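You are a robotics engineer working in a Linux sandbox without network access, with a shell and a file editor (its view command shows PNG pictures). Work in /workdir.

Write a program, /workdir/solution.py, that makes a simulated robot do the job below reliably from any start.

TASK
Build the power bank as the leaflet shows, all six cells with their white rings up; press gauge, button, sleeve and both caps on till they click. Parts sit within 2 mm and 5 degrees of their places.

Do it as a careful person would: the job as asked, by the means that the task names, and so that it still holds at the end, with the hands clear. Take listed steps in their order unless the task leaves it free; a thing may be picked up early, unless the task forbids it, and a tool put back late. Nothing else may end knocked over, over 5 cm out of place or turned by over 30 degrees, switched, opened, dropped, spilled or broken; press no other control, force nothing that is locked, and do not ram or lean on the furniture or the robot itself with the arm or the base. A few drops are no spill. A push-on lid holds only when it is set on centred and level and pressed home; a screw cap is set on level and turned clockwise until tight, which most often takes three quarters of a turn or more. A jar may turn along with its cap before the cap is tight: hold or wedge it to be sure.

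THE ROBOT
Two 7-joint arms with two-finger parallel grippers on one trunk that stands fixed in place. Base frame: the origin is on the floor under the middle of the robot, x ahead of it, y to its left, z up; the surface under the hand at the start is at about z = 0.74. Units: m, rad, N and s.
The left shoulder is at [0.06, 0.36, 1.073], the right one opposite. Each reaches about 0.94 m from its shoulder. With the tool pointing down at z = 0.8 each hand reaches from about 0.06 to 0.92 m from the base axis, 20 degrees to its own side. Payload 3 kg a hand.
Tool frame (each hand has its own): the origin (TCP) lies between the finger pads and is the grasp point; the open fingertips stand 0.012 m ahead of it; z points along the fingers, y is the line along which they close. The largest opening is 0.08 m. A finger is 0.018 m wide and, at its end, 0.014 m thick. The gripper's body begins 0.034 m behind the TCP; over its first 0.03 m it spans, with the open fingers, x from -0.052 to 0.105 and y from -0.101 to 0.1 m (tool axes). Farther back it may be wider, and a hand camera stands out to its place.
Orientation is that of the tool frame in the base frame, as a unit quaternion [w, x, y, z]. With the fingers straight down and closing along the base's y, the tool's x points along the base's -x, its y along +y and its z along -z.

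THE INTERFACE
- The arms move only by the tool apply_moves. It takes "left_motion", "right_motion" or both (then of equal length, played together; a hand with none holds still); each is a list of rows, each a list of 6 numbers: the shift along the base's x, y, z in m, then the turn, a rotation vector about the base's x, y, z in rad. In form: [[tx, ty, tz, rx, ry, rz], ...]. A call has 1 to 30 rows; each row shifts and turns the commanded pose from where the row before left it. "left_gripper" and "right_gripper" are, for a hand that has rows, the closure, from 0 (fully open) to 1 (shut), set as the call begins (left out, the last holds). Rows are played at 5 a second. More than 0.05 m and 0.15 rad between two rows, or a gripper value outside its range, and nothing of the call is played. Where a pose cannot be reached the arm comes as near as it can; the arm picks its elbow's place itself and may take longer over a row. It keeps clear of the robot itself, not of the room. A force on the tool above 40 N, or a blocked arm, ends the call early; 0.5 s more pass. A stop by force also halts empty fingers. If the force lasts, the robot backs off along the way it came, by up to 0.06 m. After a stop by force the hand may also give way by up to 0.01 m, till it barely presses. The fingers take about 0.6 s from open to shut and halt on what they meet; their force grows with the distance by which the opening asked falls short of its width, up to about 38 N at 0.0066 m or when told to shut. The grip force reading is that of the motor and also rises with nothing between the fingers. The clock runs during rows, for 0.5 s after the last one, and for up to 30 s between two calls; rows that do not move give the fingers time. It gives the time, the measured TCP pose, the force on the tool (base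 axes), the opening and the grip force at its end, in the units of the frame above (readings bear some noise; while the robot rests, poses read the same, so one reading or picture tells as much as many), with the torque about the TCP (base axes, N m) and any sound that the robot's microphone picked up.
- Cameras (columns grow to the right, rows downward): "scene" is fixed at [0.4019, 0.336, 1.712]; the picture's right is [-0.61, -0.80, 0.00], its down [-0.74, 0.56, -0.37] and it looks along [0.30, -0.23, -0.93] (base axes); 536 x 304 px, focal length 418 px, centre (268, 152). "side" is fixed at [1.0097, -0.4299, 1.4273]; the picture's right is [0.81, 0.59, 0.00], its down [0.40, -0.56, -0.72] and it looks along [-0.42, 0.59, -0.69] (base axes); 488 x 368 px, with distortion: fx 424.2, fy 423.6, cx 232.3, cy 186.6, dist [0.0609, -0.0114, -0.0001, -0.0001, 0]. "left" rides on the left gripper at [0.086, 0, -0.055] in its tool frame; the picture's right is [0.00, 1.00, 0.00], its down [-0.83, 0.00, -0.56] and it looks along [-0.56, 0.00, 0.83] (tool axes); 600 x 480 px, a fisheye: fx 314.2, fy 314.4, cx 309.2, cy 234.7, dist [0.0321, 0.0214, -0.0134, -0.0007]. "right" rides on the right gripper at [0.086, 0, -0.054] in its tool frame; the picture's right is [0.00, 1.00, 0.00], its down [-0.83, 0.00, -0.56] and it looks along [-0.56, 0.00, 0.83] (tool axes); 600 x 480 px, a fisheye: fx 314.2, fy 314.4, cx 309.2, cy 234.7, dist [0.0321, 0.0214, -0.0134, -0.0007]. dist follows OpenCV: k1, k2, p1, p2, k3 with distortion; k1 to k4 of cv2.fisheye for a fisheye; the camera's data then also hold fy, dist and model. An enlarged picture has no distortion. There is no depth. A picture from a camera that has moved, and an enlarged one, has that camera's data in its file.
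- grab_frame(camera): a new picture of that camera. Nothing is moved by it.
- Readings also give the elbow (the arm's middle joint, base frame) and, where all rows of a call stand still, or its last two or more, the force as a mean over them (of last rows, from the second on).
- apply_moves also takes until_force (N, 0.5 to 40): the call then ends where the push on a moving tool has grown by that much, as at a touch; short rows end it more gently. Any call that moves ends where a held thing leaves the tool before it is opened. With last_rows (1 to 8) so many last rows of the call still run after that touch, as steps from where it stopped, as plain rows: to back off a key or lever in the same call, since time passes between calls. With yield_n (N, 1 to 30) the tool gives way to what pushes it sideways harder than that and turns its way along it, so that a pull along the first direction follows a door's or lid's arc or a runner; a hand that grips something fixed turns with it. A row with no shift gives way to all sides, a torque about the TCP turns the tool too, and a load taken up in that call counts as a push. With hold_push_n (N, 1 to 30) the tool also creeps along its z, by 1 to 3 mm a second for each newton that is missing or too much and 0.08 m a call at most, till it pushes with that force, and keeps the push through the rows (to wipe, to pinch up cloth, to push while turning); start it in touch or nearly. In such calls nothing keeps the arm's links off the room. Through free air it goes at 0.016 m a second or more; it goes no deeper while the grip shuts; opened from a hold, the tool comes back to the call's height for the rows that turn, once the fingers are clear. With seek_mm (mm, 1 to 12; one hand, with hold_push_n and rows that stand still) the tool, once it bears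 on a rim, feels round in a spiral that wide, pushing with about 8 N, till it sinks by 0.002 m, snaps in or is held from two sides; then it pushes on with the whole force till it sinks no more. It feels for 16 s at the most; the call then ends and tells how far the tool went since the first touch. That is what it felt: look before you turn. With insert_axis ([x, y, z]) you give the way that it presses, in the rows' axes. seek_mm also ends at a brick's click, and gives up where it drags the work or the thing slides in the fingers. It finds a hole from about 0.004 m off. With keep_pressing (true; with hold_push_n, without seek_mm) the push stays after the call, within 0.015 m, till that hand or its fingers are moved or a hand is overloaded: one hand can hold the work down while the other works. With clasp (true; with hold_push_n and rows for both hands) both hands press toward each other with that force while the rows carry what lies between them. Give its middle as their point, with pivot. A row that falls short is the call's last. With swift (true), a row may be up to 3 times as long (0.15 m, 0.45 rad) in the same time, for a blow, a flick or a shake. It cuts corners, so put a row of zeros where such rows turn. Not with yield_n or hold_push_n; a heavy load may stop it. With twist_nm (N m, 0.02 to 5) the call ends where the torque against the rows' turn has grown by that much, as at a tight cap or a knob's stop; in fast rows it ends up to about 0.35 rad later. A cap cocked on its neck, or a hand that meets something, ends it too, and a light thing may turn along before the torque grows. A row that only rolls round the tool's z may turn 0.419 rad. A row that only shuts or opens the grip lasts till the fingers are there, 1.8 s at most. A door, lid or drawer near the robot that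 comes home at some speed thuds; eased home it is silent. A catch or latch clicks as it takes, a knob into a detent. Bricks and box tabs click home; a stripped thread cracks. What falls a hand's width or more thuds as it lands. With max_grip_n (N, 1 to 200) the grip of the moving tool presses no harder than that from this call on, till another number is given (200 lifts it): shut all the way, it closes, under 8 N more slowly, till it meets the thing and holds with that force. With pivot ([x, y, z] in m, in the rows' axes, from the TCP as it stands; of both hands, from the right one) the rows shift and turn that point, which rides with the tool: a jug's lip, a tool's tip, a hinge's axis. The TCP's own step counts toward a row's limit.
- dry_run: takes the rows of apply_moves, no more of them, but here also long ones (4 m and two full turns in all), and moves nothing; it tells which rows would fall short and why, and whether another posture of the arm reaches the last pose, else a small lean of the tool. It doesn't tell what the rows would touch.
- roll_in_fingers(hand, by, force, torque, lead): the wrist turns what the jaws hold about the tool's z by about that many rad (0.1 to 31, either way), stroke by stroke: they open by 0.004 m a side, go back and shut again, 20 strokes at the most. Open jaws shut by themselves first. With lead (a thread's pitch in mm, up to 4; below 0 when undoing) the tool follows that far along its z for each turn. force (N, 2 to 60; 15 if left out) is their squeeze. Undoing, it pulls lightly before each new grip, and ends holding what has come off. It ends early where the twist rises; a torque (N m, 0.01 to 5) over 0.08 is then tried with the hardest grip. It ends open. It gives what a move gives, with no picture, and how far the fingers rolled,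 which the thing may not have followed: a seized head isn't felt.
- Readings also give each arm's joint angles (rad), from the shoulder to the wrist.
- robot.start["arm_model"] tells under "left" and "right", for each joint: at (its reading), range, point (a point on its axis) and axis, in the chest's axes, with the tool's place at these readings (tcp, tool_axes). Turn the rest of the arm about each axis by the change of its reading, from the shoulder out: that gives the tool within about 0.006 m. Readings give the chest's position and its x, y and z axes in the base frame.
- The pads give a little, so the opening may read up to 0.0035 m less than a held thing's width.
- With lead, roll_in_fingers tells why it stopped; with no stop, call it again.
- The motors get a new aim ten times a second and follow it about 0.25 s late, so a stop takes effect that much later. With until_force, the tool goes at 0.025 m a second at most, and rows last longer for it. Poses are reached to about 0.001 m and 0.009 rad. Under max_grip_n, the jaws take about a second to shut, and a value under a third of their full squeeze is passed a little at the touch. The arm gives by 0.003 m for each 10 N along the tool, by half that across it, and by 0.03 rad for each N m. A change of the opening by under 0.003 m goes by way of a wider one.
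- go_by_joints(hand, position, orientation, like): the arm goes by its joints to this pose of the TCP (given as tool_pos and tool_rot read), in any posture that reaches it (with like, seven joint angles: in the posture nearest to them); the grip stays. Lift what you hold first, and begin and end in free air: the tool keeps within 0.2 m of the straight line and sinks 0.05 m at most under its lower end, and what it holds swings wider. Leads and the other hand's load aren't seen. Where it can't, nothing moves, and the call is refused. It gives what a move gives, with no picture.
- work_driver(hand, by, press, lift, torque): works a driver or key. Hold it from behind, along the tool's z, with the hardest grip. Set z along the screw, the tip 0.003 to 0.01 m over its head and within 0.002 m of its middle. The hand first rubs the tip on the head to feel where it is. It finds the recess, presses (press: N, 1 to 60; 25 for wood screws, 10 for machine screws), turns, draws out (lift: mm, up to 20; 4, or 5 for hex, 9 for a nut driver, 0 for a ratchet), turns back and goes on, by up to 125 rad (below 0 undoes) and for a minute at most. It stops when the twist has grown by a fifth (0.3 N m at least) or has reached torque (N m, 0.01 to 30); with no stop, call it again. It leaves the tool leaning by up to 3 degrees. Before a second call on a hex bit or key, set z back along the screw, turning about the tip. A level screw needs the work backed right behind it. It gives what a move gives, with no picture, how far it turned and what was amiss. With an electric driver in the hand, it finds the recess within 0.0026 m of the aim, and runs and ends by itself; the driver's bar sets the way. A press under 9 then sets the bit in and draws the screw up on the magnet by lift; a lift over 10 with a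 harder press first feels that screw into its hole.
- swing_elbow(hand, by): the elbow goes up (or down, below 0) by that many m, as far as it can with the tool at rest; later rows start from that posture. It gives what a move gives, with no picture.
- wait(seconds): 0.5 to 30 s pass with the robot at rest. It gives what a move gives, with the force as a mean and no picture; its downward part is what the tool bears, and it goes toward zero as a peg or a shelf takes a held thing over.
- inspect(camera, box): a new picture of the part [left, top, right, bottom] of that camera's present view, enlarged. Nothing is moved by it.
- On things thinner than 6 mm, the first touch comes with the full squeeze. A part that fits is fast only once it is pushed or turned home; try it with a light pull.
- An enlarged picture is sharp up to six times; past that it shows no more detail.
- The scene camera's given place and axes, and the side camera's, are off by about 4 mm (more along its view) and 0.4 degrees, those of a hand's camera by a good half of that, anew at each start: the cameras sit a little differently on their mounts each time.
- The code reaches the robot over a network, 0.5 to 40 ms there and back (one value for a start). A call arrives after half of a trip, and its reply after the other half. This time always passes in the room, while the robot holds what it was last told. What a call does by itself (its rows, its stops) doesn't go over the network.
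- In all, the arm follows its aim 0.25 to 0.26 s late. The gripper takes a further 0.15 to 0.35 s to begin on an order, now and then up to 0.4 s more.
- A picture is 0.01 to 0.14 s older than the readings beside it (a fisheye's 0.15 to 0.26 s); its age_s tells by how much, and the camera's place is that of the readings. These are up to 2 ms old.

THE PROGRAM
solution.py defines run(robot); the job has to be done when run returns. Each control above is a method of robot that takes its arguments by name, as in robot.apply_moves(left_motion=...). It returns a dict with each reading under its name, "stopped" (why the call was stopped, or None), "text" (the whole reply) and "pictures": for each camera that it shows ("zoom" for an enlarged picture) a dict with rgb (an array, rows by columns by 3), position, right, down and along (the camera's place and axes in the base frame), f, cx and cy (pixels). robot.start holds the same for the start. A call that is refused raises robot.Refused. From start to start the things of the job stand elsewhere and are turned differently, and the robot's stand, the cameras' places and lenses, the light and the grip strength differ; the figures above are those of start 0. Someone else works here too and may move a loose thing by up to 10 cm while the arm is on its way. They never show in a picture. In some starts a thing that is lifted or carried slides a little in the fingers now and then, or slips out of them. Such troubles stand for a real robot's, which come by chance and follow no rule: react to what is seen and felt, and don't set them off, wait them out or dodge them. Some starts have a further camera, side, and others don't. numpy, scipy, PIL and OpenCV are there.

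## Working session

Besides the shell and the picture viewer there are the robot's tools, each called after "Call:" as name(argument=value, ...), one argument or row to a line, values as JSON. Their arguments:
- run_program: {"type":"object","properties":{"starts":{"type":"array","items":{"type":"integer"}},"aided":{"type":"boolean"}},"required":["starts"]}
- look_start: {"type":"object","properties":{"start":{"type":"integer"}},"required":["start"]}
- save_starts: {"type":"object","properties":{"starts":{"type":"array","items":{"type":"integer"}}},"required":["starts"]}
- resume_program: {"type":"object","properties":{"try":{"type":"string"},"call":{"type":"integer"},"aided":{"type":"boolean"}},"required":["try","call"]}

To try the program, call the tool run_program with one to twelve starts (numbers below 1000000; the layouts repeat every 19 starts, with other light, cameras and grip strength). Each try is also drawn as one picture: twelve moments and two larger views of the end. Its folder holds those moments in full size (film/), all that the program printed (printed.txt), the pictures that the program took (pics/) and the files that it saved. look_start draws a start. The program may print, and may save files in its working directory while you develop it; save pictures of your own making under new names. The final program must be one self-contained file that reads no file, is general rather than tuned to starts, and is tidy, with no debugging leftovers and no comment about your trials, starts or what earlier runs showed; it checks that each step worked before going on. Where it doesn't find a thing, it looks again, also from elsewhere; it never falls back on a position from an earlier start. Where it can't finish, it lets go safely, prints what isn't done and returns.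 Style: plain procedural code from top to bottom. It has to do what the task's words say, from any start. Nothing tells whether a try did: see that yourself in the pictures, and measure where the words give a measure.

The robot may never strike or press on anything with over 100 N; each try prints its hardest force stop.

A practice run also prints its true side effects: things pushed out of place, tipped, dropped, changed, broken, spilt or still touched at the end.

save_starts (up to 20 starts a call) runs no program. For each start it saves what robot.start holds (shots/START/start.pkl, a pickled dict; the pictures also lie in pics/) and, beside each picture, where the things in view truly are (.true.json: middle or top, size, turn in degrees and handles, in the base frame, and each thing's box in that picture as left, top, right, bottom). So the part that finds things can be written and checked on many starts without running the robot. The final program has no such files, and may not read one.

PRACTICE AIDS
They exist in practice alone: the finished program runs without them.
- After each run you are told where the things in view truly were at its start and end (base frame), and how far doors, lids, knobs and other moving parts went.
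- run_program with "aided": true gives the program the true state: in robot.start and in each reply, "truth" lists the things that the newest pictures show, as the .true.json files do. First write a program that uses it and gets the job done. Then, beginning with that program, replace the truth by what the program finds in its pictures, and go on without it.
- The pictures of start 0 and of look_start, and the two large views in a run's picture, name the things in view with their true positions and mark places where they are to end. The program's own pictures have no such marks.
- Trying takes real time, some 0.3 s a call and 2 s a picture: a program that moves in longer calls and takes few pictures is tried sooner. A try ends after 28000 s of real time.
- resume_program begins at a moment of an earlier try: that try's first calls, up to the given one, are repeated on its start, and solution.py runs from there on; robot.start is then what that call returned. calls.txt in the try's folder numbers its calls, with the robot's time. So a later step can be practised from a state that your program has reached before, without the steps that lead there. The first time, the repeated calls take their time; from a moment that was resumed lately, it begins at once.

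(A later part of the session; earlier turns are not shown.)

```bash
cd /workdir && cat src/p1* src/p4* 
```

```text
"""Builds the power bank of the leaflet with the two arms and their hand cameras.

Lengths are in metres, except in the tables of shapes, which are in millimetres.
Poses are 4 x 4 matrices in the base frame. A part's own frame has its origin in the
middle of its underside, x across it, y along it and z up.
"""
from contextlib import suppress
from functools import lru_cache

import cv2
import numpy as np
from scipy.ndimage import maximum_filter1d
from scipy.spatial.transform import Rotation

MM = 0.001
TABLE_Z = 0.74
HANDS = ("left", "right")
UP = np.array([0.0, 0.0, 1.0])
DOWN = np.diag([-1.0, 1.0, -1.0])
RANDOM = np.random.default_rng(1)

STATE = {}


class Trouble(Exception):
    """A step didn't work; the caller may look again and repeat it."""


# ---------------------------------------------------------------- poses

def turn(vector):
    return Rotation.from_rotvec(vector).as_matrix()


def yawed(angle):
    c, s = np.cos(angle), np.sin(angle)
    return np.array([[c, -s, 0.0], [s, c, 0.0], [0.0, 0.0, 1.0]])


def rotvec(matrix):
    return Rotation.from_matrix(matrix).as_rotvec()


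def pose(position=(0, 0, 0), rotation=np.eye(3)):
    result = np.eye(4)
    result[:3, :3] = rotation
    result[:3, 3] = position
    return result


def inverse(frame):
    return pose(-frame[:3, 3] @ frame[:3, :3], frame[:3, :3].T)


def into(frame, points):
    """Points of the base frame, given in that frame."""
    return (points - frame[:3, 3]) @ frame[:3, :3]


def out_of(frame, points):
    """Points of that frame, given in the base frame."""
    return points @ frame[:3, :3].T + frame[:3, 3]


def shifted(frame, offset):
    return pose(frame[:3, 3] + offset, frame[:3, :3])


def norm(vectors):
    return np.sqrt(np.einsum("...i,...i", vectors, vectors))


def unit(vectors):
    return vectors / np.maximum(norm(vectors), 1e-12)[..., None]


def wrapped(angle):
    return (angle + np.pi) % (2 * np.pi) - np.pi


def swing(start, end):
    """The shortest rotation, as a vector, that takes one direction into another."""
    axis = np.cross(start, end)
    if norm(axis) < 1e-9:
        axis = np.cross(start, [0.6, 0.8, 0.0]) * 1e-9
    return unit(axis) * np.arctan2(norm(axis), start @ end)


def tilt_of(frame):
    return np.arccos(np.clip(frame[2, 2], -1, 1))


def yaw_of(frame):
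    level = turn(swing(frame[:3, 2], UP)) @ frame[:3, :3]
    return np.arctan2(level[1, 0], level[0, 0])


def grid(*axes):
    return np.stack(np.meshgrid(*axes, indexing="ij"), -1).reshape(-1, len(axes))


# ---------------------------------------------------------------- fitting shapes to pictures

RAY_STEPS = 0.5 - 0.5 * np.cos(np.pi * (np.arange(72) + 0.7) / 72.4)
EDGE_BINS = np.arange(-9, 10)
EDGE_KERNEL = np.exp(-0.5 * ((EDGE_BINS[2:-2, None] - np.arange(-40, 41) / 4) / 1.1) ** 2).astype(np.float32)
EDGE_MIX = np.array([[1 / 3, 1 / 3, 1 / 3], [1.2, -1.2, 0], [0.7, 0.7, -1.4]], np.float32).T

# How far a pose may be off before a fit: along x, y and z, then about them. The last two are in the tool's axes.
LOOSE = (10 * MM, 10 * MM, 5 * MM, 0.2, 0.2, 0.3)
NEAR = (4 * MM, 4 * MM, 1 * MM, 0.05, 0.05, 0.1)
LEVEL = (10 * MM, 10 * MM, 0.02 * MM, 0.0005, 0.0005, 0.3)
STEADY = (1 * MM, 1 * MM, 0.05 * MM, 0.001, 0.001, 0.02)
ASKEW = (2 * MM, 2 * MM, 3 * MM, 0.1, 0.1, 0.05)
IN_GRIP = (0.7 * MM, 0.4 * MM, 0.3 * MM, 0.015, 0.025, 0.02)
SLID = (4 * MM, 0.4 * MM, 4 * MM, 0.03, 0.15, 0.03)

HUES = {"table": (166, 40, 0.06), "green": (178, 16, 0.24), "purple": (-70, 24, 0.11), "red": (33, 14, 0.38),
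        "yellow": (82, 12, 0.36), "blue": (-112, 17, 0.27), "orange": (62, 13, 0.33), "teal": (-150, 18, 0.22),
        "pink": (10, 15, 0.14)}
CHROMA = np.array([[1, -1, 0] / np.sqrt(2), [1, 1, -2] / np.sqrt(6)], np.float32).T


def colour_table():
    """How much each colour looks like each of COLOURS, by its two chroma values and its brightness."""
    a, b, light = grid(np.arange(-96, 97) / 64, np.arange(-96, 97) / 64, np.arange(-12, 4) / 4).T
    hue, depth = np.arctan2(b, a), np.hypot(a, b)
    plain = 1 / (1 + (depth / 0.14) ** 4)
    looks = {"air": np.ones(len(a)), "black": plain * np.clip(-light / 0.9, 0.3, 1), "metal": 0.5 + plain / 2,
             "grey": plain * np.clip(-light / 0.3, 0.4, 1), "white": np.clip(1.7 + light, 0, 1) / (1 + (depth / 0.08) ** 4)}
    for name, (centre, width, least) in HUES.items():
        looks[name] = np.exp(-(wrapped(hue - np.radians(centre)) / np.radians(width)) ** 4) * depth ** 4 / (depth ** 4 + least ** 4)
    looks["table"] = looks["table"] * (1 - looks["green"]) * np.clip(2.2 + light, 0, 1)
    return (255 * np.array([looks[name] for name in COLOURS])).astype(np.uint8)


LOOKS = colour_table()


def colour_codes(view, colours):
    """The columns of LOOKS for colours of this view."""
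    if "light" not in view:
        view["light"] = np.log(np.quantile(view["rgb"][::8, ::8, 1], 0.9) + 10)
    logs = np.log(colours) - STATE["white"].get(view["hand"], 0)
    chroma = np.clip(logs @ CHROMA * 64 + 96.5, 0, 192).astype(int)
    return (chroma[..., 0] * 193 + chroma[..., 1]) * 16 + np.clip((logs.mean(-1) - view["light"]) * 4 + 12.5, 0, 15).astype(int)


def camera_of(view):
    return view["tool"] @ STATE["mount"][view["hand"]]


def pixels_of(view, points):
    local = into(camera_of(view), points)
    return view["centre"] + view["f"] * local[..., :2] / np.maximum(local[..., 2:], 1e-3)


def framed(view, pixels):
    return ((pixels > 3) & (pixels < np.array(view["rgb"].shape[1::-1]) - 4)).all(-1)


def sample(view, pixels, level=0):
    """The picture's colours at these pixels, a little above zero, from a copy halved that many times."""
    if "pyramid" not in view:
        view["pyramid"] = [cv2.GaussianBlur((view["rgb"].astype(np.uint16) + 10) * 128, (0, 0), 0.8)]
    while len(view["pyramid"]) <= level:
        view["pyramid"].append(cv2.pyrDown(view["pyramid"][-1]))
    where = (pixels / 2 ** level).astype(np.float32).reshape(len(pixels), -1, 2)
    found = cv2.remap(view["pyramid"][level], where, None, cv2.INTER_LINEAR, borderMode=cv2.BORDER_REPLICATE)
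    return found.reshape(*pixels.shape[:-1], 3).astype(np.float32) / 128


def crossing(low, high, start, spans, reach):
    """Where lines from a start enter and leave a box, in shares of their spans."""
    near, far = (low - start) / (spans + 1e-12), (high - start) / (spans + 1e-12)
    near, far = np.minimum(near, far).T, np.maximum(near, far).T
    return np.maximum(np.maximum(near[0], near[1]), np.maximum(near[2], 0)), \
        np.minimum(np.minimum(far[0], far[1]), np.minimum(far[2], reach))


def first_met(thing, eye, points, reach=1.0):
    """The colour that each line from the eye meets first in the thing, going that many times as far as its point."""
    start = into(thing["pose"], eye)
    spans = into(thing["pose"], points) - start
    enter, leave = crossing(*thing["shape"]["corners"][[0, -1]], start, spans, reach)
    near, met = enter < leave, np.zeros(len(points), int)
    if near.any():
        parts = enter[near, None] + (leave - enter)[near, None] * RAY_STEPS
        found = stuff(thing["shape"], np.moveaxis(start[:, None, None] + parts * spans[near].T[..., None], 0, 2))
        met[near] = found[np.arange(len(found)), np.argmax(found > 0, 1)]
    return met


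def in_sight(view, points, things):
    """Which points lie within the picture, hidden neither by the things nor by the fingers."""
    seen, eye = framed(view, pixels_of(view, points)), camera_of(view)[:3, 3]
    if not seen.any():
        return seen
    centre = points[seen].mean(0)
    extent, ahead = norm(points[seen] - centre).max(), unit(centre - eye)
    for thing in things:
        offset = middle(thing) - eye
        if seen.any() and norm(offset - ahead * (offset @ ahead)) < extent + thing["shape"]["radius"]:
            seen[seen] = first_met(thing, eye, points[seen]) == 0
    start = into(view["tool"], eye)
    spans = into(view["tool"], points) - start
    for low, high in gripper_boxes(view["gap"])[:4]:
        for side in ([1, 1, 1], [1, -1, 1]):
            enter, leave = crossing(low - 0.7 * MM, high + 0.7 * MM, start * side, spans * side, 1.0)
            seen &= enter > leave
    return seen


def finger_marks(view):
    ends = np.array(FINGER_EDGES) * MM + [0, view["gap"] / 2, 0]
    ends = np.vstack([ends, ends * [1, -1, 1]])
    marks = np.array([(start + part * (end - start), unit(end - start))
                      for start, end in ends for part in np.linspace(0.1, 0.9, 20)])
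    return marks[framed(view, pixels_of(view, marks[:, 0]))]


def edge_marks_from(thing, eye):
    """The thing's edge points as seen from there, with their directions and the ways into the air, in its own frame."""
    posts = thing["shape"]["posts"]
    to_eye = into(thing["pose"], eye)[:2] - posts[:, :2]
    graze = np.arccos(np.minimum(posts[:, 3] / norm(to_eye), 1))
    angles = np.arctan2(to_eye[:, 1], to_eye[:, 0]) + posts[:, 6] * graze
    ways = np.c_[np.cos(angles), np.sin(angles), np.zeros(len(posts))]
    upright = np.stack([posts[:, :3] + posts[:, 3:4] * ways, np.tile(UP, (len(posts), 1)), ways], 1)
    return np.vstack([thing["shape"]["rims"], upright[(ways[:, :2] * posts[:, 4:6] >= 0).all(1) & (graze > 0.3)]])


def edge_marks(thing, view, others=(), every=1):
    """The visible edge points of a thing and their directions, in its own frame."""
    if thing["name"] == "fingers":
        return finger_marks(view)
    marks = edge_marks_from(thing, camera_of(view)[:3, 3])[::every]
    lifted = out_of(thing["pose"], marks[:, 0] + 2.5 * thing["shape"]["pitch"] * marks[:, 2])
    return marks[in_sight(view, lifted, [thing] + without(others, thing)), :2]


def edge_lines(frame, marks, view):
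    """For edge marks: their places in the camera's frame, their pixels and the normals of their edges there."""
    relative = inverse(camera_of(view)) @ frame
    local, along = out_of(relative, marks[:, 0]), marks[:, 1] @ relative[:3, :3].T
    flat = local[:, :2] / local[:, 2:]
    runs = unit(along[:, :2] - flat * along[:, 2:])
    return local, view["centre"] + view["f"] * flat, np.c_[-runs[:, 1], runs[:, 0]]


def edge_sides(thing, marks, view):
    """The colours that should show on the two sides of each marked edge; 0 where the thing itself doesn't show."""
    if thing["name"] == "fingers":
        return np.zeros((2, len(marks)), int)
    local, _, normals = edge_lines(thing["pose"], marks, view)
    step = np.c_[normals, np.zeros(len(marks))] * np.maximum(0.4 * MM, 1.5 * local[:, 2:] / view["f"])
    camera = camera_of(view)
    return np.array([first_met(thing, camera[:3, 3], out_of(camera, local + side * step), 3) for side in (-1, 1)])


def side_match(codes, sides):
    """How well the colours on both sides of each place of a profile fit those that should show there."""
    match = 1.0
    for way, own, beyond in ((-1, *sides), (1, *sides[::-1])):
        foreign = (own == 0) & (beyond >= COLOURS.index("green"))
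        looks = np.where(foreign[:, None], 255 - LOOKS[beyond[:, None], codes], LOOKS[own[:, None], codes]) / 255
        near, far = [looks[:, np.clip(np.arange(2, len(EDGE_BINS) - 2) + way * bins, 0, len(EDGE_BINS) - 1)] for bins in (2, 4)]
        match = match * (0.3 + 0.7 * np.maximum(near, 0.8 * far))
    return match


def edge_peaks(thing, marks, sides, view, step, centre):
    """Looks across each marked edge in steps of that length for the picture's edges.

    Gives their strengths, their places in steps, and how many steps each mark moves with a shift
    of the thing and with a turn about that centre.
    """
    local, pixels, normals = edge_lines(thing["pose"], marks, view)
    stride = np.maximum(step * view["f"] / local[:, 2], 0.6)
    level = int(np.clip(np.log2(np.median(stride) / 0.8), 0, 4))
    profile = sample(view, pixels[:, None] + EDGE_BINS[:, None] * (normals * stride[:, None])[:, None], level)
    slope = norm((profile[:, 2:] - profile[:, :-2]) / profile.mean(1, keepdims=True) @ EDGE_MIX)
    before, at, after = slope[:, :-2], slope[:, 1:-1], slope[:, 2:]
    contrast = norm(np.log(profile[:, 3:-1] / profile[:, 1:-3]) @ EDGE_MIX)
    strengths = ((at > before) & (at >= after)) * np.clip(np.sqrt(contrast) / 0.35 - 0.4, 0, 1.6)
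    strengths *= side_match(colour_codes(view, profile), sides)
    places = EDGE_BINS[2:-2] + np.clip(0.5 * (before - after) / np.minimum(before - 2 * at + after, -1e-6), -0.5, 0.5)
    camera = camera_of(view)
    gradient = np.c_[normals, -np.sum(normals * local[:, :2], 1) / local[:, 2]] @ camera[:3, :3].T
    rates = np.c_[gradient, np.cross(out_of(camera, local) - centre, gradient)]
    return strengths, places, norm(marks[:, 1:2]), rates * (view["f"] / local[:, 2] / stride)[:, None]


def best_change(strengths, places, trust, rates, prior, expected, tries):
    """The change of pose that lays the marks on the strongest edges, sought from several beginnings."""
    support, pull = strengths @ EDGE_KERNEL, (strengths * places) @ EDGE_KERNEL
    share, firsts = trust[:, 0] * min(1, 150 / trust.sum()), np.arange(len(rates)) * 81
    weight = share[:, None] / (support + 0.5)
    support, weight, pull = [each.astype(np.float32).ravel() for each in (support, weight * support, weight * pull)]
    spread = np.linalg.cholesky(np.linalg.inv(rates.T @ rates / len(rates) + 4 * prior))
    changes = RANDOM.normal(size=(tries, 6)) * np.linspace(0, 1.6, tries)[:, None] @ spread.T
    products = (rates[:, :, None] * rates[:, None]).reshape(-1, 36)
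    for _ in range(7):
        bins = np.clip(changes @ (4 * rates.T) + 40.5, 0, 80).astype(int) + firsts
        certainty = (weight.take(bins) @ products).reshape(-1, 6, 6)
        changes = np.linalg.solve(certainty + prior, (pull.take(bins) @ rates + prior @ expected)[..., None])[..., 0]
    found = support.take(bins)
    strain = np.sum((changes - expected) @ prior * (changes - expected), 1) / 2
    best = np.argmax(found @ share - strain)
    return changes[best], float(np.minimum(found[best], 1) @ share / share.sum())


def refine(group, views, radii, others=(), slack=LOOSE, axes=np.eye(3), every=1, tries=40):
    """Fits a rigid group of things to the pictures and gives the share of its visible edges that they confirm.

    Each radius (mm) is one round of search. The slack tells how far the pose may be off, along and about the axes.
    """
    prior = np.kron(np.eye(2), axes.T) / np.array(slack)[:, None]
    moved, score, group[0]["marks"] = np.zeros(6), 0.0, 0.0
    for number, radius in enumerate(radii):
        if number % 2 == 0:
            sights = [(thing, edge_marks(thing, view, group + without(others, *group), every), view)
                      for thing in group for view in views]
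            sights = [(thing, marks, edge_sides(thing, marks, view), view)
                      for thing, marks, view in sights if len(marks) * every >= 12]
        if not sights:
            return 0.0
        centre = middle(group[0])
        peaks = [np.vstack(each) for each in zip(*[edge_peaks(*sight, radius * MM / 6, centre) for sight in sights])]
        change, score = best_change(*peaks, prior.T @ prior, -moved, tries)
        rotation = turn(change[3:])
        for thing in group:
            thing["pose"] = pose(centre + change[:3] - rotation @ centre, rotation) @ thing["pose"]
        group[0]["marks"] = peaks[2].sum()
        moved += change
    return score


def fit_mount(hand, views):
    """Corrects the camera's mount by where it sees the open fingers."""
    fingers = {"name": "fingers", "pose": np.eye(4), "shape": {"middle": np.zeros(3)}}
    views = [dict(view, tool=np.eye(4), gap=0.08) for view in views]
    score = refine([fingers], views, (7, 5, 3, 1.5, 0.7, 0.4), slack=[2.5 * MM] * 3 + [0.003] * 3, tries=150)
    STATE["mount"][hand] = inverse(fingers["pose"]) @ STATE["mount"][hand]
    return score


def calibrate(hand):
    return fit_mount(hand, [shoot(hand, out_of(tool(hand), grid([-12, 12], [34 * side, 58 * side], [-9, 14]) * MM))
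                            for side in (-1, 1)])
```

```bash
cd /workdir && cat src/p6* 
```

```text
# ---------------------------------------------------------------- planning how to take a thing and where to put it

def sides(width, length, height):
    return [(0, y, height, 90, width) for y in (0, -18, 18)] + [(0, 0, height, 0, length)]


# Where each part can be pinched: the point, the yaw of the fingers (0: closing along its y), and its width there.
PINCHES = {
    "foot": sides(48, 69, 7), "green": sides(44, 65, 1), "grey": sides(44, 65, 6), "red": sides(44, 65, 5),
    "yellow": sides(43, 64, 1), "top cap": sides(52.2, 73.2, 5), "sleeve": sides(52.3, 73.3, 72) + [(0, 0, 40, 90, 52.3)],
    "cell": [(0, 0, height, 0, 18.3) for height in (10, 32, 55)],
    "blue": [(0, 23, 8, 90, 15.4), (0, 23, 8, 0, 8), (0, 0, 1, 90, 43)],
    "gauge": [(0, 0, 5, 90, 26), (0, 0, 5, 0, 12)],
    "button": [(0, 0, 5, 0, 10)],
    "dust cap": [(0, 0, 13, 90, 12), (0, 0, 13, 0, 4), (0, 0, 8, 90, 19), (0, 0, 8, 0, 12)],
}
# The tilts (degrees) at which a part can be let go: from those up to 45 it falls upright, at the others it lies.
RELEASES = {"cell": (0, 90), "sleeve": (0, 15, 90), "gauge": (0, 15, 30, 90, 118), "button": (0, 15, 28, 90, 118),
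            "dust cap": (0, 7, 62, 90, 117)}
HALF_TURN = pose(rotation=yawed(np.pi))
PAD_POINTS = grid(np.arange(-8.25, 9, 1.5), [0], np.arange(-3.75, 12, 1.5)) * MM
TIGHT, ROOMY, PASSING = 3 * MM, 6 * MM, 13 * MM


def is_round(thing):
    return KINDS[thing["name"]][1] == 0


def loose_things():
    return [thing for thing in without(STATE["things"], *STATE["stack"]) if thing["name"] not in SQUARELY]


def upright_grip(x, y, tips, yaw, width, cost=0.0):
    """A grip from above: the tool's pose in the part's frame, with the fingertips at that height."""
    frame = pose(np.array([x, y, tips + 12]) * MM, yawed(np.radians(yaw)) @ DOWN)
    return {"tool": frame, "centre": frame[:3, 3], "width": width * MM, "cost": cost}


@lru_cache(maxsize=None)
def pinches_of(name):
    """All grips at a part's pinches, leaning or not, that get enough of it between the pads, grouped by their direction."""
    shape, groups = SHAPES[name], []
    points = some(shape["cloud"], 400)
    offsets = grid(np.arange(-8, 9, 2), [0], np.arange(-14, -3, 0.75)) * MM
    for *centre, yaw, width in PINCHES[name]:
        for lean in np.arange(48) * np.pi / 24:
            rotation = yawed(np.radians(yaw)) @ turn([0, lean, 0]) @ DOWN
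            places = np.array(centre) * MM + offsets @ rotation.T
            pads = places[:, None] + (PAD_POINTS + [0, (width / 2 - 0.6) * MM, 0]) @ rotation.T
            area = 2.25 * np.sum(stuff(shape, pads) > 0, 1)
            room = box_distance(gripper_boxes((width + 2) * MM), (points - places[:, None]) @ rotation).min(1)
            costs = 1.4 - np.sqrt(np.minimum(area / 150, 1)) + 20 * np.abs(offsets[:, 0]) + (width > 62) + norm(np.array(centre[:2])) / 60
            fine = (area > 8) & (room > 0.4 * MM)
            groups.append((np.array(centre) * MM, width * MM, rotation, places[fine], offsets[fine, 0], costs[fine]))
    return groups


def leaning_grips(thing, upward):
    """Grips that keep the fingers off the table, both as the thing lies and with that direction of it up.

    For each direction these are the best grip, the best that clears a tray's edge, and those set off to either side.
    """
    ups, grips = np.array([thing["pose"][2, :3], upward]), []
    floors = (thing["shape"]["cloud"] @ ups.T).min(0)
    for centre, width, rotation, places, offsets, costs in pinches_of(thing["name"]):
        if (ups @ rotation[:, 2]).max() < -0.17 and len(places):
            tips = grid([-9, 9], np.array([-1, 1]) * (width / MM / 2 + 17), [12]) * MM @ rotation.T
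            clearance = ((places[:, None] + tips) @ ups.T - floors).min(1)
            costs = costs - np.minimum(clearance.min(1) / (6 * MM), 0.4)
            choices = [(clearance.min(1) > 0.45 * MM) & (clearance[:, 0] > rise) & side
                       for rise in (0, 5.6 * MM) for side in (True, offsets < -3 * MM, offsets > 3 * MM)]
            grips += [{"tool": pose(places[best], rotation), "centre": centre, "width": width, "cost": costs[best]}
                      for best in {np.argmin(costs + 9 * ~choice) for choice in choices if choice.any()}]
    return grips


def opening_for(width, margin):
    return min(0.08, width + 2 * margin)


@lru_cache(maxsize=200)
def gripper_points(width, margin):
    """Points on the gripper, open for that width, and on the way that its fingers close; each with the room it needs."""
    boxes, points = gripper_boxes(opening_for(width, margin)), []
    boxes[:3, 0, 1] = width / 2
    for number, (low, high) in enumerate(boxes):
        box = grid(*[np.linspace(a, b, int((b - a) / (5 * MM if number < 2 else 14 * MM)) + 2) for a, b in zip(low, high)])
        box = box[((box == low) | (box == high)).any(1)]
        room = np.full((len(box), 1), 0.35 * MM if number == 0 else 1.2 * margin)
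        points += [np.c_[box, room], np.c_[box * [1, -1, 1], room]]
    return np.vstack(points)


def headroom(heights, frames, points):
    """For each tool pose, how far the points stay over the heights, beyond the room that they need."""
    if len(frames) > 400:
        return np.r_[headroom(heights, frames[:400], points), headroom(heights, frames[400:], points)]
    placed = frames[:, :3].astype(np.float32) @ np.r_[points[:, :3].T, np.ones((1, len(points)))].astype(np.float32)
    return (placed[:, 2] - points[:, 3] - heights_at(heights, placed.swapaxes(1, 2))).min(1)


def wrist_room(hand, frames, maps):
    points = wrist_points(hand, frames)
    return (points[..., 2] - WRIST_RADIUS - heights_at(maps["wrist"], points)).min(1)


def tray_corners():
    return np.vstack([corners(thing) for thing in STATE["things"] if "tray" in thing["name"]])


def obstacles(things):
    """Maps of the heights over which the fingers, with either margin, and the wrist have to stay."""
    heights = ground(things)
    maps = {margin: widened(heights, spread) for margin, spread in ((TIGHT, TIGHT / 2), (ROOMY, ROOMY), (PASSING, PASSING))}
    heights[:ground_cells(tray_corners() - 0.07)[:, 0].min()] = 0
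    return maps | dict(wrist=cv2.dilate(heights, np.ones((round(2 * WRIST_RADIUS / GROUND_PITCH) + 1,) * 2)))


def pose_costs(hand, frames, width, maps):
    """How awkward each tool pose is, infinite where it is out of reach or the gripper would hit something.

    Also gives the margin by which the fingers may open there.
    """
    costs = np.maximum(strain(hand, frames), strain(hand, frames + pose([0, 0, 0.07]) - np.eye(4)))
    fine, margins = np.isfinite(costs) & (wrist_room(hand, frames, maps) > 0), np.zeros(len(frames))
    sight = np.c_[np.linspace([25, 0, -3], [86, 0, -70], 8) * MM, np.zeros(8)]
    for margin, extra in ((TIGHT, sight[:0]), (ROOMY, sight)):
        for points in (gripper_points(width, margin)[::23], np.vstack([gripper_points(width, margin), extra])):
            fine[fine] = headroom(maps[margin], frames[fine], points) > 0
        margins[fine] = margin
    outward = unit((frames[:, :3, 3] - SHOULDER[hand]) * [1, 1, 0])
    costs += 3 * (1 + frames[:, 2, 2]) + (margins < ROOMY) + 0.1 * np.sum(frames[:, :3, 0] * outward, 1)
    for failed_hand, failed, weight in STATE["failures"]:
        alike = (norm(frames[:, :3, 3] - failed[:3, 3]) < 0.02) & (np.sum(frames[:, :3, :3] * failed[:3, :3], (1, 2)) > 2.8)
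        costs += weight * alike * (hand == failed_hand)
    return np.where(margins > 0, costs, np.inf), margins


def picks(thing, grips, maps, twists=(0,)):
    """The ways to take a thing with one of the grips, the best first.

    The fingers may come down turned against a standing thing: by one of the twists, or by any angle if it is round.
    """
    standing, found = abs(thing["pose"][2, 2]) > 0.95, []
    angles = np.array([0] if not standing else np.arange(24) * np.pi / 12 if is_round(thing) else twists)
    askew, turns = (angles != 0) & (not is_round(thing)), np.array([pose(rotation=yawed(angle)) for angle in angles])
    for width in {grip["width"] for grip in grips}:
        group = [dict(grip, tool=grip["tool"] @ flip) for grip in grips if grip["width"] == width for flip in (np.eye(4), HALF_TURN)]
        axes = [pose(grip["centre"] * (not is_round(thing))) for grip in group]
        spins = np.array([axis @ turns @ inverse(axis) for axis in axes])
        frames = thing["pose"] @ spins @ np.array([grip["tool"] for grip in group])[:, None]
        for hand in HANDS:
            costs, margins = [each.reshape(len(group), -1) for each in pose_costs(hand, frames.reshape(-1, 4, 4), width, maps)]
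            costs[:, askew] += np.where((margins[:, askew] == ROOMY) & (width < 0.06), 1.5, np.inf)
            found += [{"thing": thing, "hand": hand, "grip": grip, "spin": spins[row, best], "margin": margins[row, best],
                       "cost": costs[row, best] + grip["cost"] + 0.2 * (hand != STATE["hand"])}
                      for row, (grip, best) in enumerate(zip(group, costs.argmin(1))) if np.isfinite(costs[row, best])]
    return sorted(found, key=lambda pick: pick["cost"])


def transfers(ways, goals, goal_costs, maps):
    """The ways to take a thing, each completed by those of the goals that it can be brought to, the best first."""
    plans = []
    for pick in ways:
        if len(plans) < 150 and len(goals):
            costs, margins = pose_costs(pick["hand"], goals @ pick["grip"]["tool"], pick["grip"]["width"], maps)
            costs += goal_costs + pick["cost"]
            plans += [dict(pick, goal=goals[best], put_margin=margins[best], cost=costs[best])
                      for best in np.argsort(costs)[:10] if np.isfinite(costs[best])]
    return sorted(plans, key=lambda plan: plan["cost"])


def member(name):
    return next(thing for thing in STATE["stack"] if thing["name"] == name)


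def insertions(step, thing, things, base=None):
    """The ways to take a thing from where it lies straight to its seat."""
    if tilt_of(thing["pose"]) > 0.35 or "seats" not in step:
        return []
    base, others = base or member(step["base"]), without(things, thing)
    goals = base["pose"] @ step["seats"]
    if thing["name"] == "top cap":
        goals = goals[goals[:, :3, 1] @ member("blue")["pose"][:3, 1] > 0]
    plans = transfers(picks(thing, step["grips"], obstacles(others)), goals, 0, obstacles(without(others, *STATE["stack"])))
    return [dict(plan, seat=inverse(base["pose"]) @ plan["goal"]) for plan in plans]


def distances_from(mask):
    return cv2.distanceTransform((~mask).astype(np.uint8), cv2.DIST_L2, 5) * GROUND_PITCH


def free_places(thing, upward, things, keep_from):
    """Poses, with that direction of the thing up, on free and flat places that both arms reach well; and their costs."""
    heights, lying = ground(without(things, thing)), resting(thing["name"], turn(swing(upward, UP)), 0)
    outline, highs = np.vstack([cloud(lying)[::3], corners(lying)]) * [1, 1, 0], widened(heights, 4.5 * MM)
    hull = cv2.convexHull(ground_cells(tray_corners())[:, ::-1].astype(np.int32))
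    area = cv2.fillConvexPoly(np.zeros(GROUND_SIZE, np.uint8), hull, 1)
    free = distances_from((widened(heights, GROUND_PITCH) > heights + MM) | (heights > TABLE_Z + 6 * MM) | (area == 0))
    places = (grid(*map(np.arange, GROUND_SIZE)).reshape(*GROUND_SIZE, 2) + 0.5) * GROUND_PITCH + GROUND_LOW
    reach = np.maximum(*[norm(places - SHOULDER[hand][:2]) for hand in HANDS])
    costs = 12 * np.maximum(reach - 0.72, 0) + 15 * np.maximum(norm(outline).max() + 0.03 - free, 0) \
        + 10 * np.maximum(0.125 - distances_from(heights > TABLE_Z + 0.035), 0)
    for point, distance in keep_from + [(place, 0.05) for name, place in STATE["mistakes"] if name == "place"]:
        costs += 60 * np.maximum(distance - norm(places - point[:2]), 0)
    costs[free < np.ptp(outline[:, :2], axis=0).min() / 2] = np.inf
    goals, goal_costs = [], []
    for number in range(24):
        cell = np.unravel_index(costs.argmin(), GROUND_SIZE)
        for yaw in (np.arange(12) + number % 2 / 2) * np.pi / 6 if np.isfinite(costs[cell]) and len(goals) < 100 else []:
            frame = pose([*places[cell], heights[cell]], yawed(yaw))
            if heights_at(highs, out_of(frame, outline)).max() < heights_at(heights, out_of(frame, outline)).min() + MM:
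                goals.append(frame @ lying["pose"])
                goal_costs.append(costs[cell])
        costs[norm(places - places[cell]) < 0.03 + len(goals) * 0.4 * MM] = np.inf
    return np.array(goals), np.array(goal_costs)


def releases(thing):
    return RELEASES.get(thing["name"], (0, 15, 30, 45))[:None if tilt_of(thing["pose"]) > 0.15 else 1]


def stagings(thing, things, tilt, keep_from):
    """The ways to set a thing down on a free place with that tilt (degrees), the best first."""
    up, plans, maps = thing["pose"][2, :3], [], obstacles(without(things, thing))
    for way in [unit(up * [1, 1, 0])] if up[2] > -0.94 or not tilt else np.vstack([np.eye(3)[:2], -np.eye(3)[:2]]):
        upward = np.sin(np.radians(tilt)) * way + np.cos(np.radians(tilt)) * UP
        ways = picks(thing, leaning_grips(thing, upward), maps, (0, -0.3, 0.3))
        plans += transfers(ways, *free_places(thing, upward, things, keep_from), maps) if ways else []
    return sorted(plans, key=lambda plan: plan["cost"])


def settled(thing, frame):
    """The thing as it comes to rest when it is let go in that pose."""
    thing = dict(thing, pose=frame)
    if tilt_of(frame) > 0.8:
        return thing
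    return dict(thing, pose=pose([*middle(thing)[:2], cloud(thing)[:, 2].min()], yawed(yaw_of(frame))))


def distinct(plans, weight):
    """The first of these plans for each goal; a turn counts with that weight against a shift."""
    kept = []
    for plan in plans:
        if all(norm(((plan["goal"] - each["goal"]) * [weight, weight, weight, 1]).ravel()) > 0.03 for each in kept):
            kept.append(plan)
    return kept


def step_nearer(step, thing, things, tilts):
    """A transfer to a free place after which the thing can go to its seat, or at least lies nearer to upright."""
    others, now = without(things, thing), np.degrees(tilt_of(thing["pose"]))
    keep_from = room_for_later_parts(things) if "next" in step else []
    for tilt in tilts:
        plans = distinct(stagings(thing, things, tilt, keep_from), 0.1)[:12]
        for plan in plans:
            later = settled(thing, plan["goal"])
            if tilt > 45:
                leads_on = tilt < now - 20 or step_nearer(step, later, others, [each for each in tilts if each < tilt - 20])
            elif "next" in step:
                leads_on = plan["cost"] < plans[0]["cost"] + 1.5 and any(
                    insertions(step["next"], each, others, later) for each in others if each["name"] == step["next"]["name"])
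            else:
                leads_on = insertions(step, later, others)
            if leads_on:
                return plan
        if plans and tilt <= 45 and "next" in step:
            return plans[0]
    return None


def points_over(upper, lower):
    points = cloud(upper)
    over = (stuff(lower["shape"], into(lower["pose"], points[:, None] - np.arange(1, 60)[:, None] * 0.8 * MM * UP)) > 0).any(1)
    return np.sum(over & (points[:, 2] > heights_at(ground([lower]), points) - MM))


def is_covered(thing, things):
    """Whether another loose thing lies on or over this one."""
    return any(points_over(each, thing) > max(12, points_over(thing, each))
               for each in without(things, thing, *STATE["stack"]) if each["name"] not in SQUARELY
               and norm(middle(each) - middle(thing)) < each["shape"]["radius"] + thing["shape"]["radius"])


def room_for_later_parts(things):
    """Places, each with a distance, from which the power bank has to keep for the hand to get at the later parts."""
    places = [(middle(thing), 0.09) for thing in things if thing["name"] not in (*SQUARELY, "foot", "green", "grey", "cell")]
    return places + [(out_of(thing["pose"], np.array([0, y, 0])), distance) for thing in things if thing["name"] == "yellow"
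                     for y, distance in ((-0.075, 0.095), (-0.04, 0.1), (0, 0.115), (0.04, 0.1), (0.075, 0.095))]


def plan_among(step, targets, things):
    """The best next transfer of one of the targets, if these were all the things: to its seat, or else nearer to that."""
    targets = [thing for thing in targets if not is_covered(thing, things)]
    seatings = [plan for thing in targets for plan in insertions(step, thing, things)[:1]]
    for thing in sorted(targets, key=lambda each: -tilt_of(each["pose"])):
        tilts = releases(thing) if not seatings else [0] if tilt_of(thing["pose"]) > 0.35 else []
        plan = step_nearer(step, thing, things, tilts)
        if plan:
            return plan
    return min(seatings, key=lambda plan: plan["cost"] - 0.5 * ("views" in plan["thing"]), default=None)


def clearing(step, targets):
    """A transfer of a thing that is in the way of the targets or of their seat, to where it no longer is; or None."""
    things, places = STATE["things"], np.array([middle(thing) for thing in targets + STATE["stack"][:1]])
    in_the_way = sorted(without(loose_things(), targets[0]),
                        key=lambda thing: norm(places - middle(thing)).min() - 2 * cloud(thing)[:, 2].max())[:6]
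    if not plan_among(step, targets, without(things, *in_the_way)):
        return None
    for thing in in_the_way[::-1]:
        if len(in_the_way) > 1 and plan_among(step, targets, without(things, *without(in_the_way, thing))):
            in_the_way = without(in_the_way, thing)
    for thing in [each for each in in_the_way if not is_covered(each, things)]:
        keep_from = [(place, 0.11 + thing["shape"]["radius"]) for place in places]
        for tilt in releases(thing):
            for plan in distinct(stagings(thing, things, tilt, keep_from), 0.01)[:4]:
                if plan_among(step, targets, without(things, *in_the_way) + [settled(thing, plan["goal"])]):
                    return plan
    return None


def next_transfer(step, targets):
    """The next transfer for a step: of one of the targets, or else of a thing that is in the way; or None."""
    for thing in loose_things():
        if is_round(thing) and abs(thing["pose"][2, 2]) <= 0.95:
            thing["pose"] = thing["pose"] @ pose(rotation=yawed(np.arctan2(thing["pose"][2, 1], thing["pose"][2, 0])))
        if thing["name"] == "sleeve" and thing["pose"][2, 2] < -0.5:
            thing["pose"] = turned_over(thing, (180, 0, 0))
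    return plan_among(step, targets, STATE["things"]) or clearing(step, targets)
```

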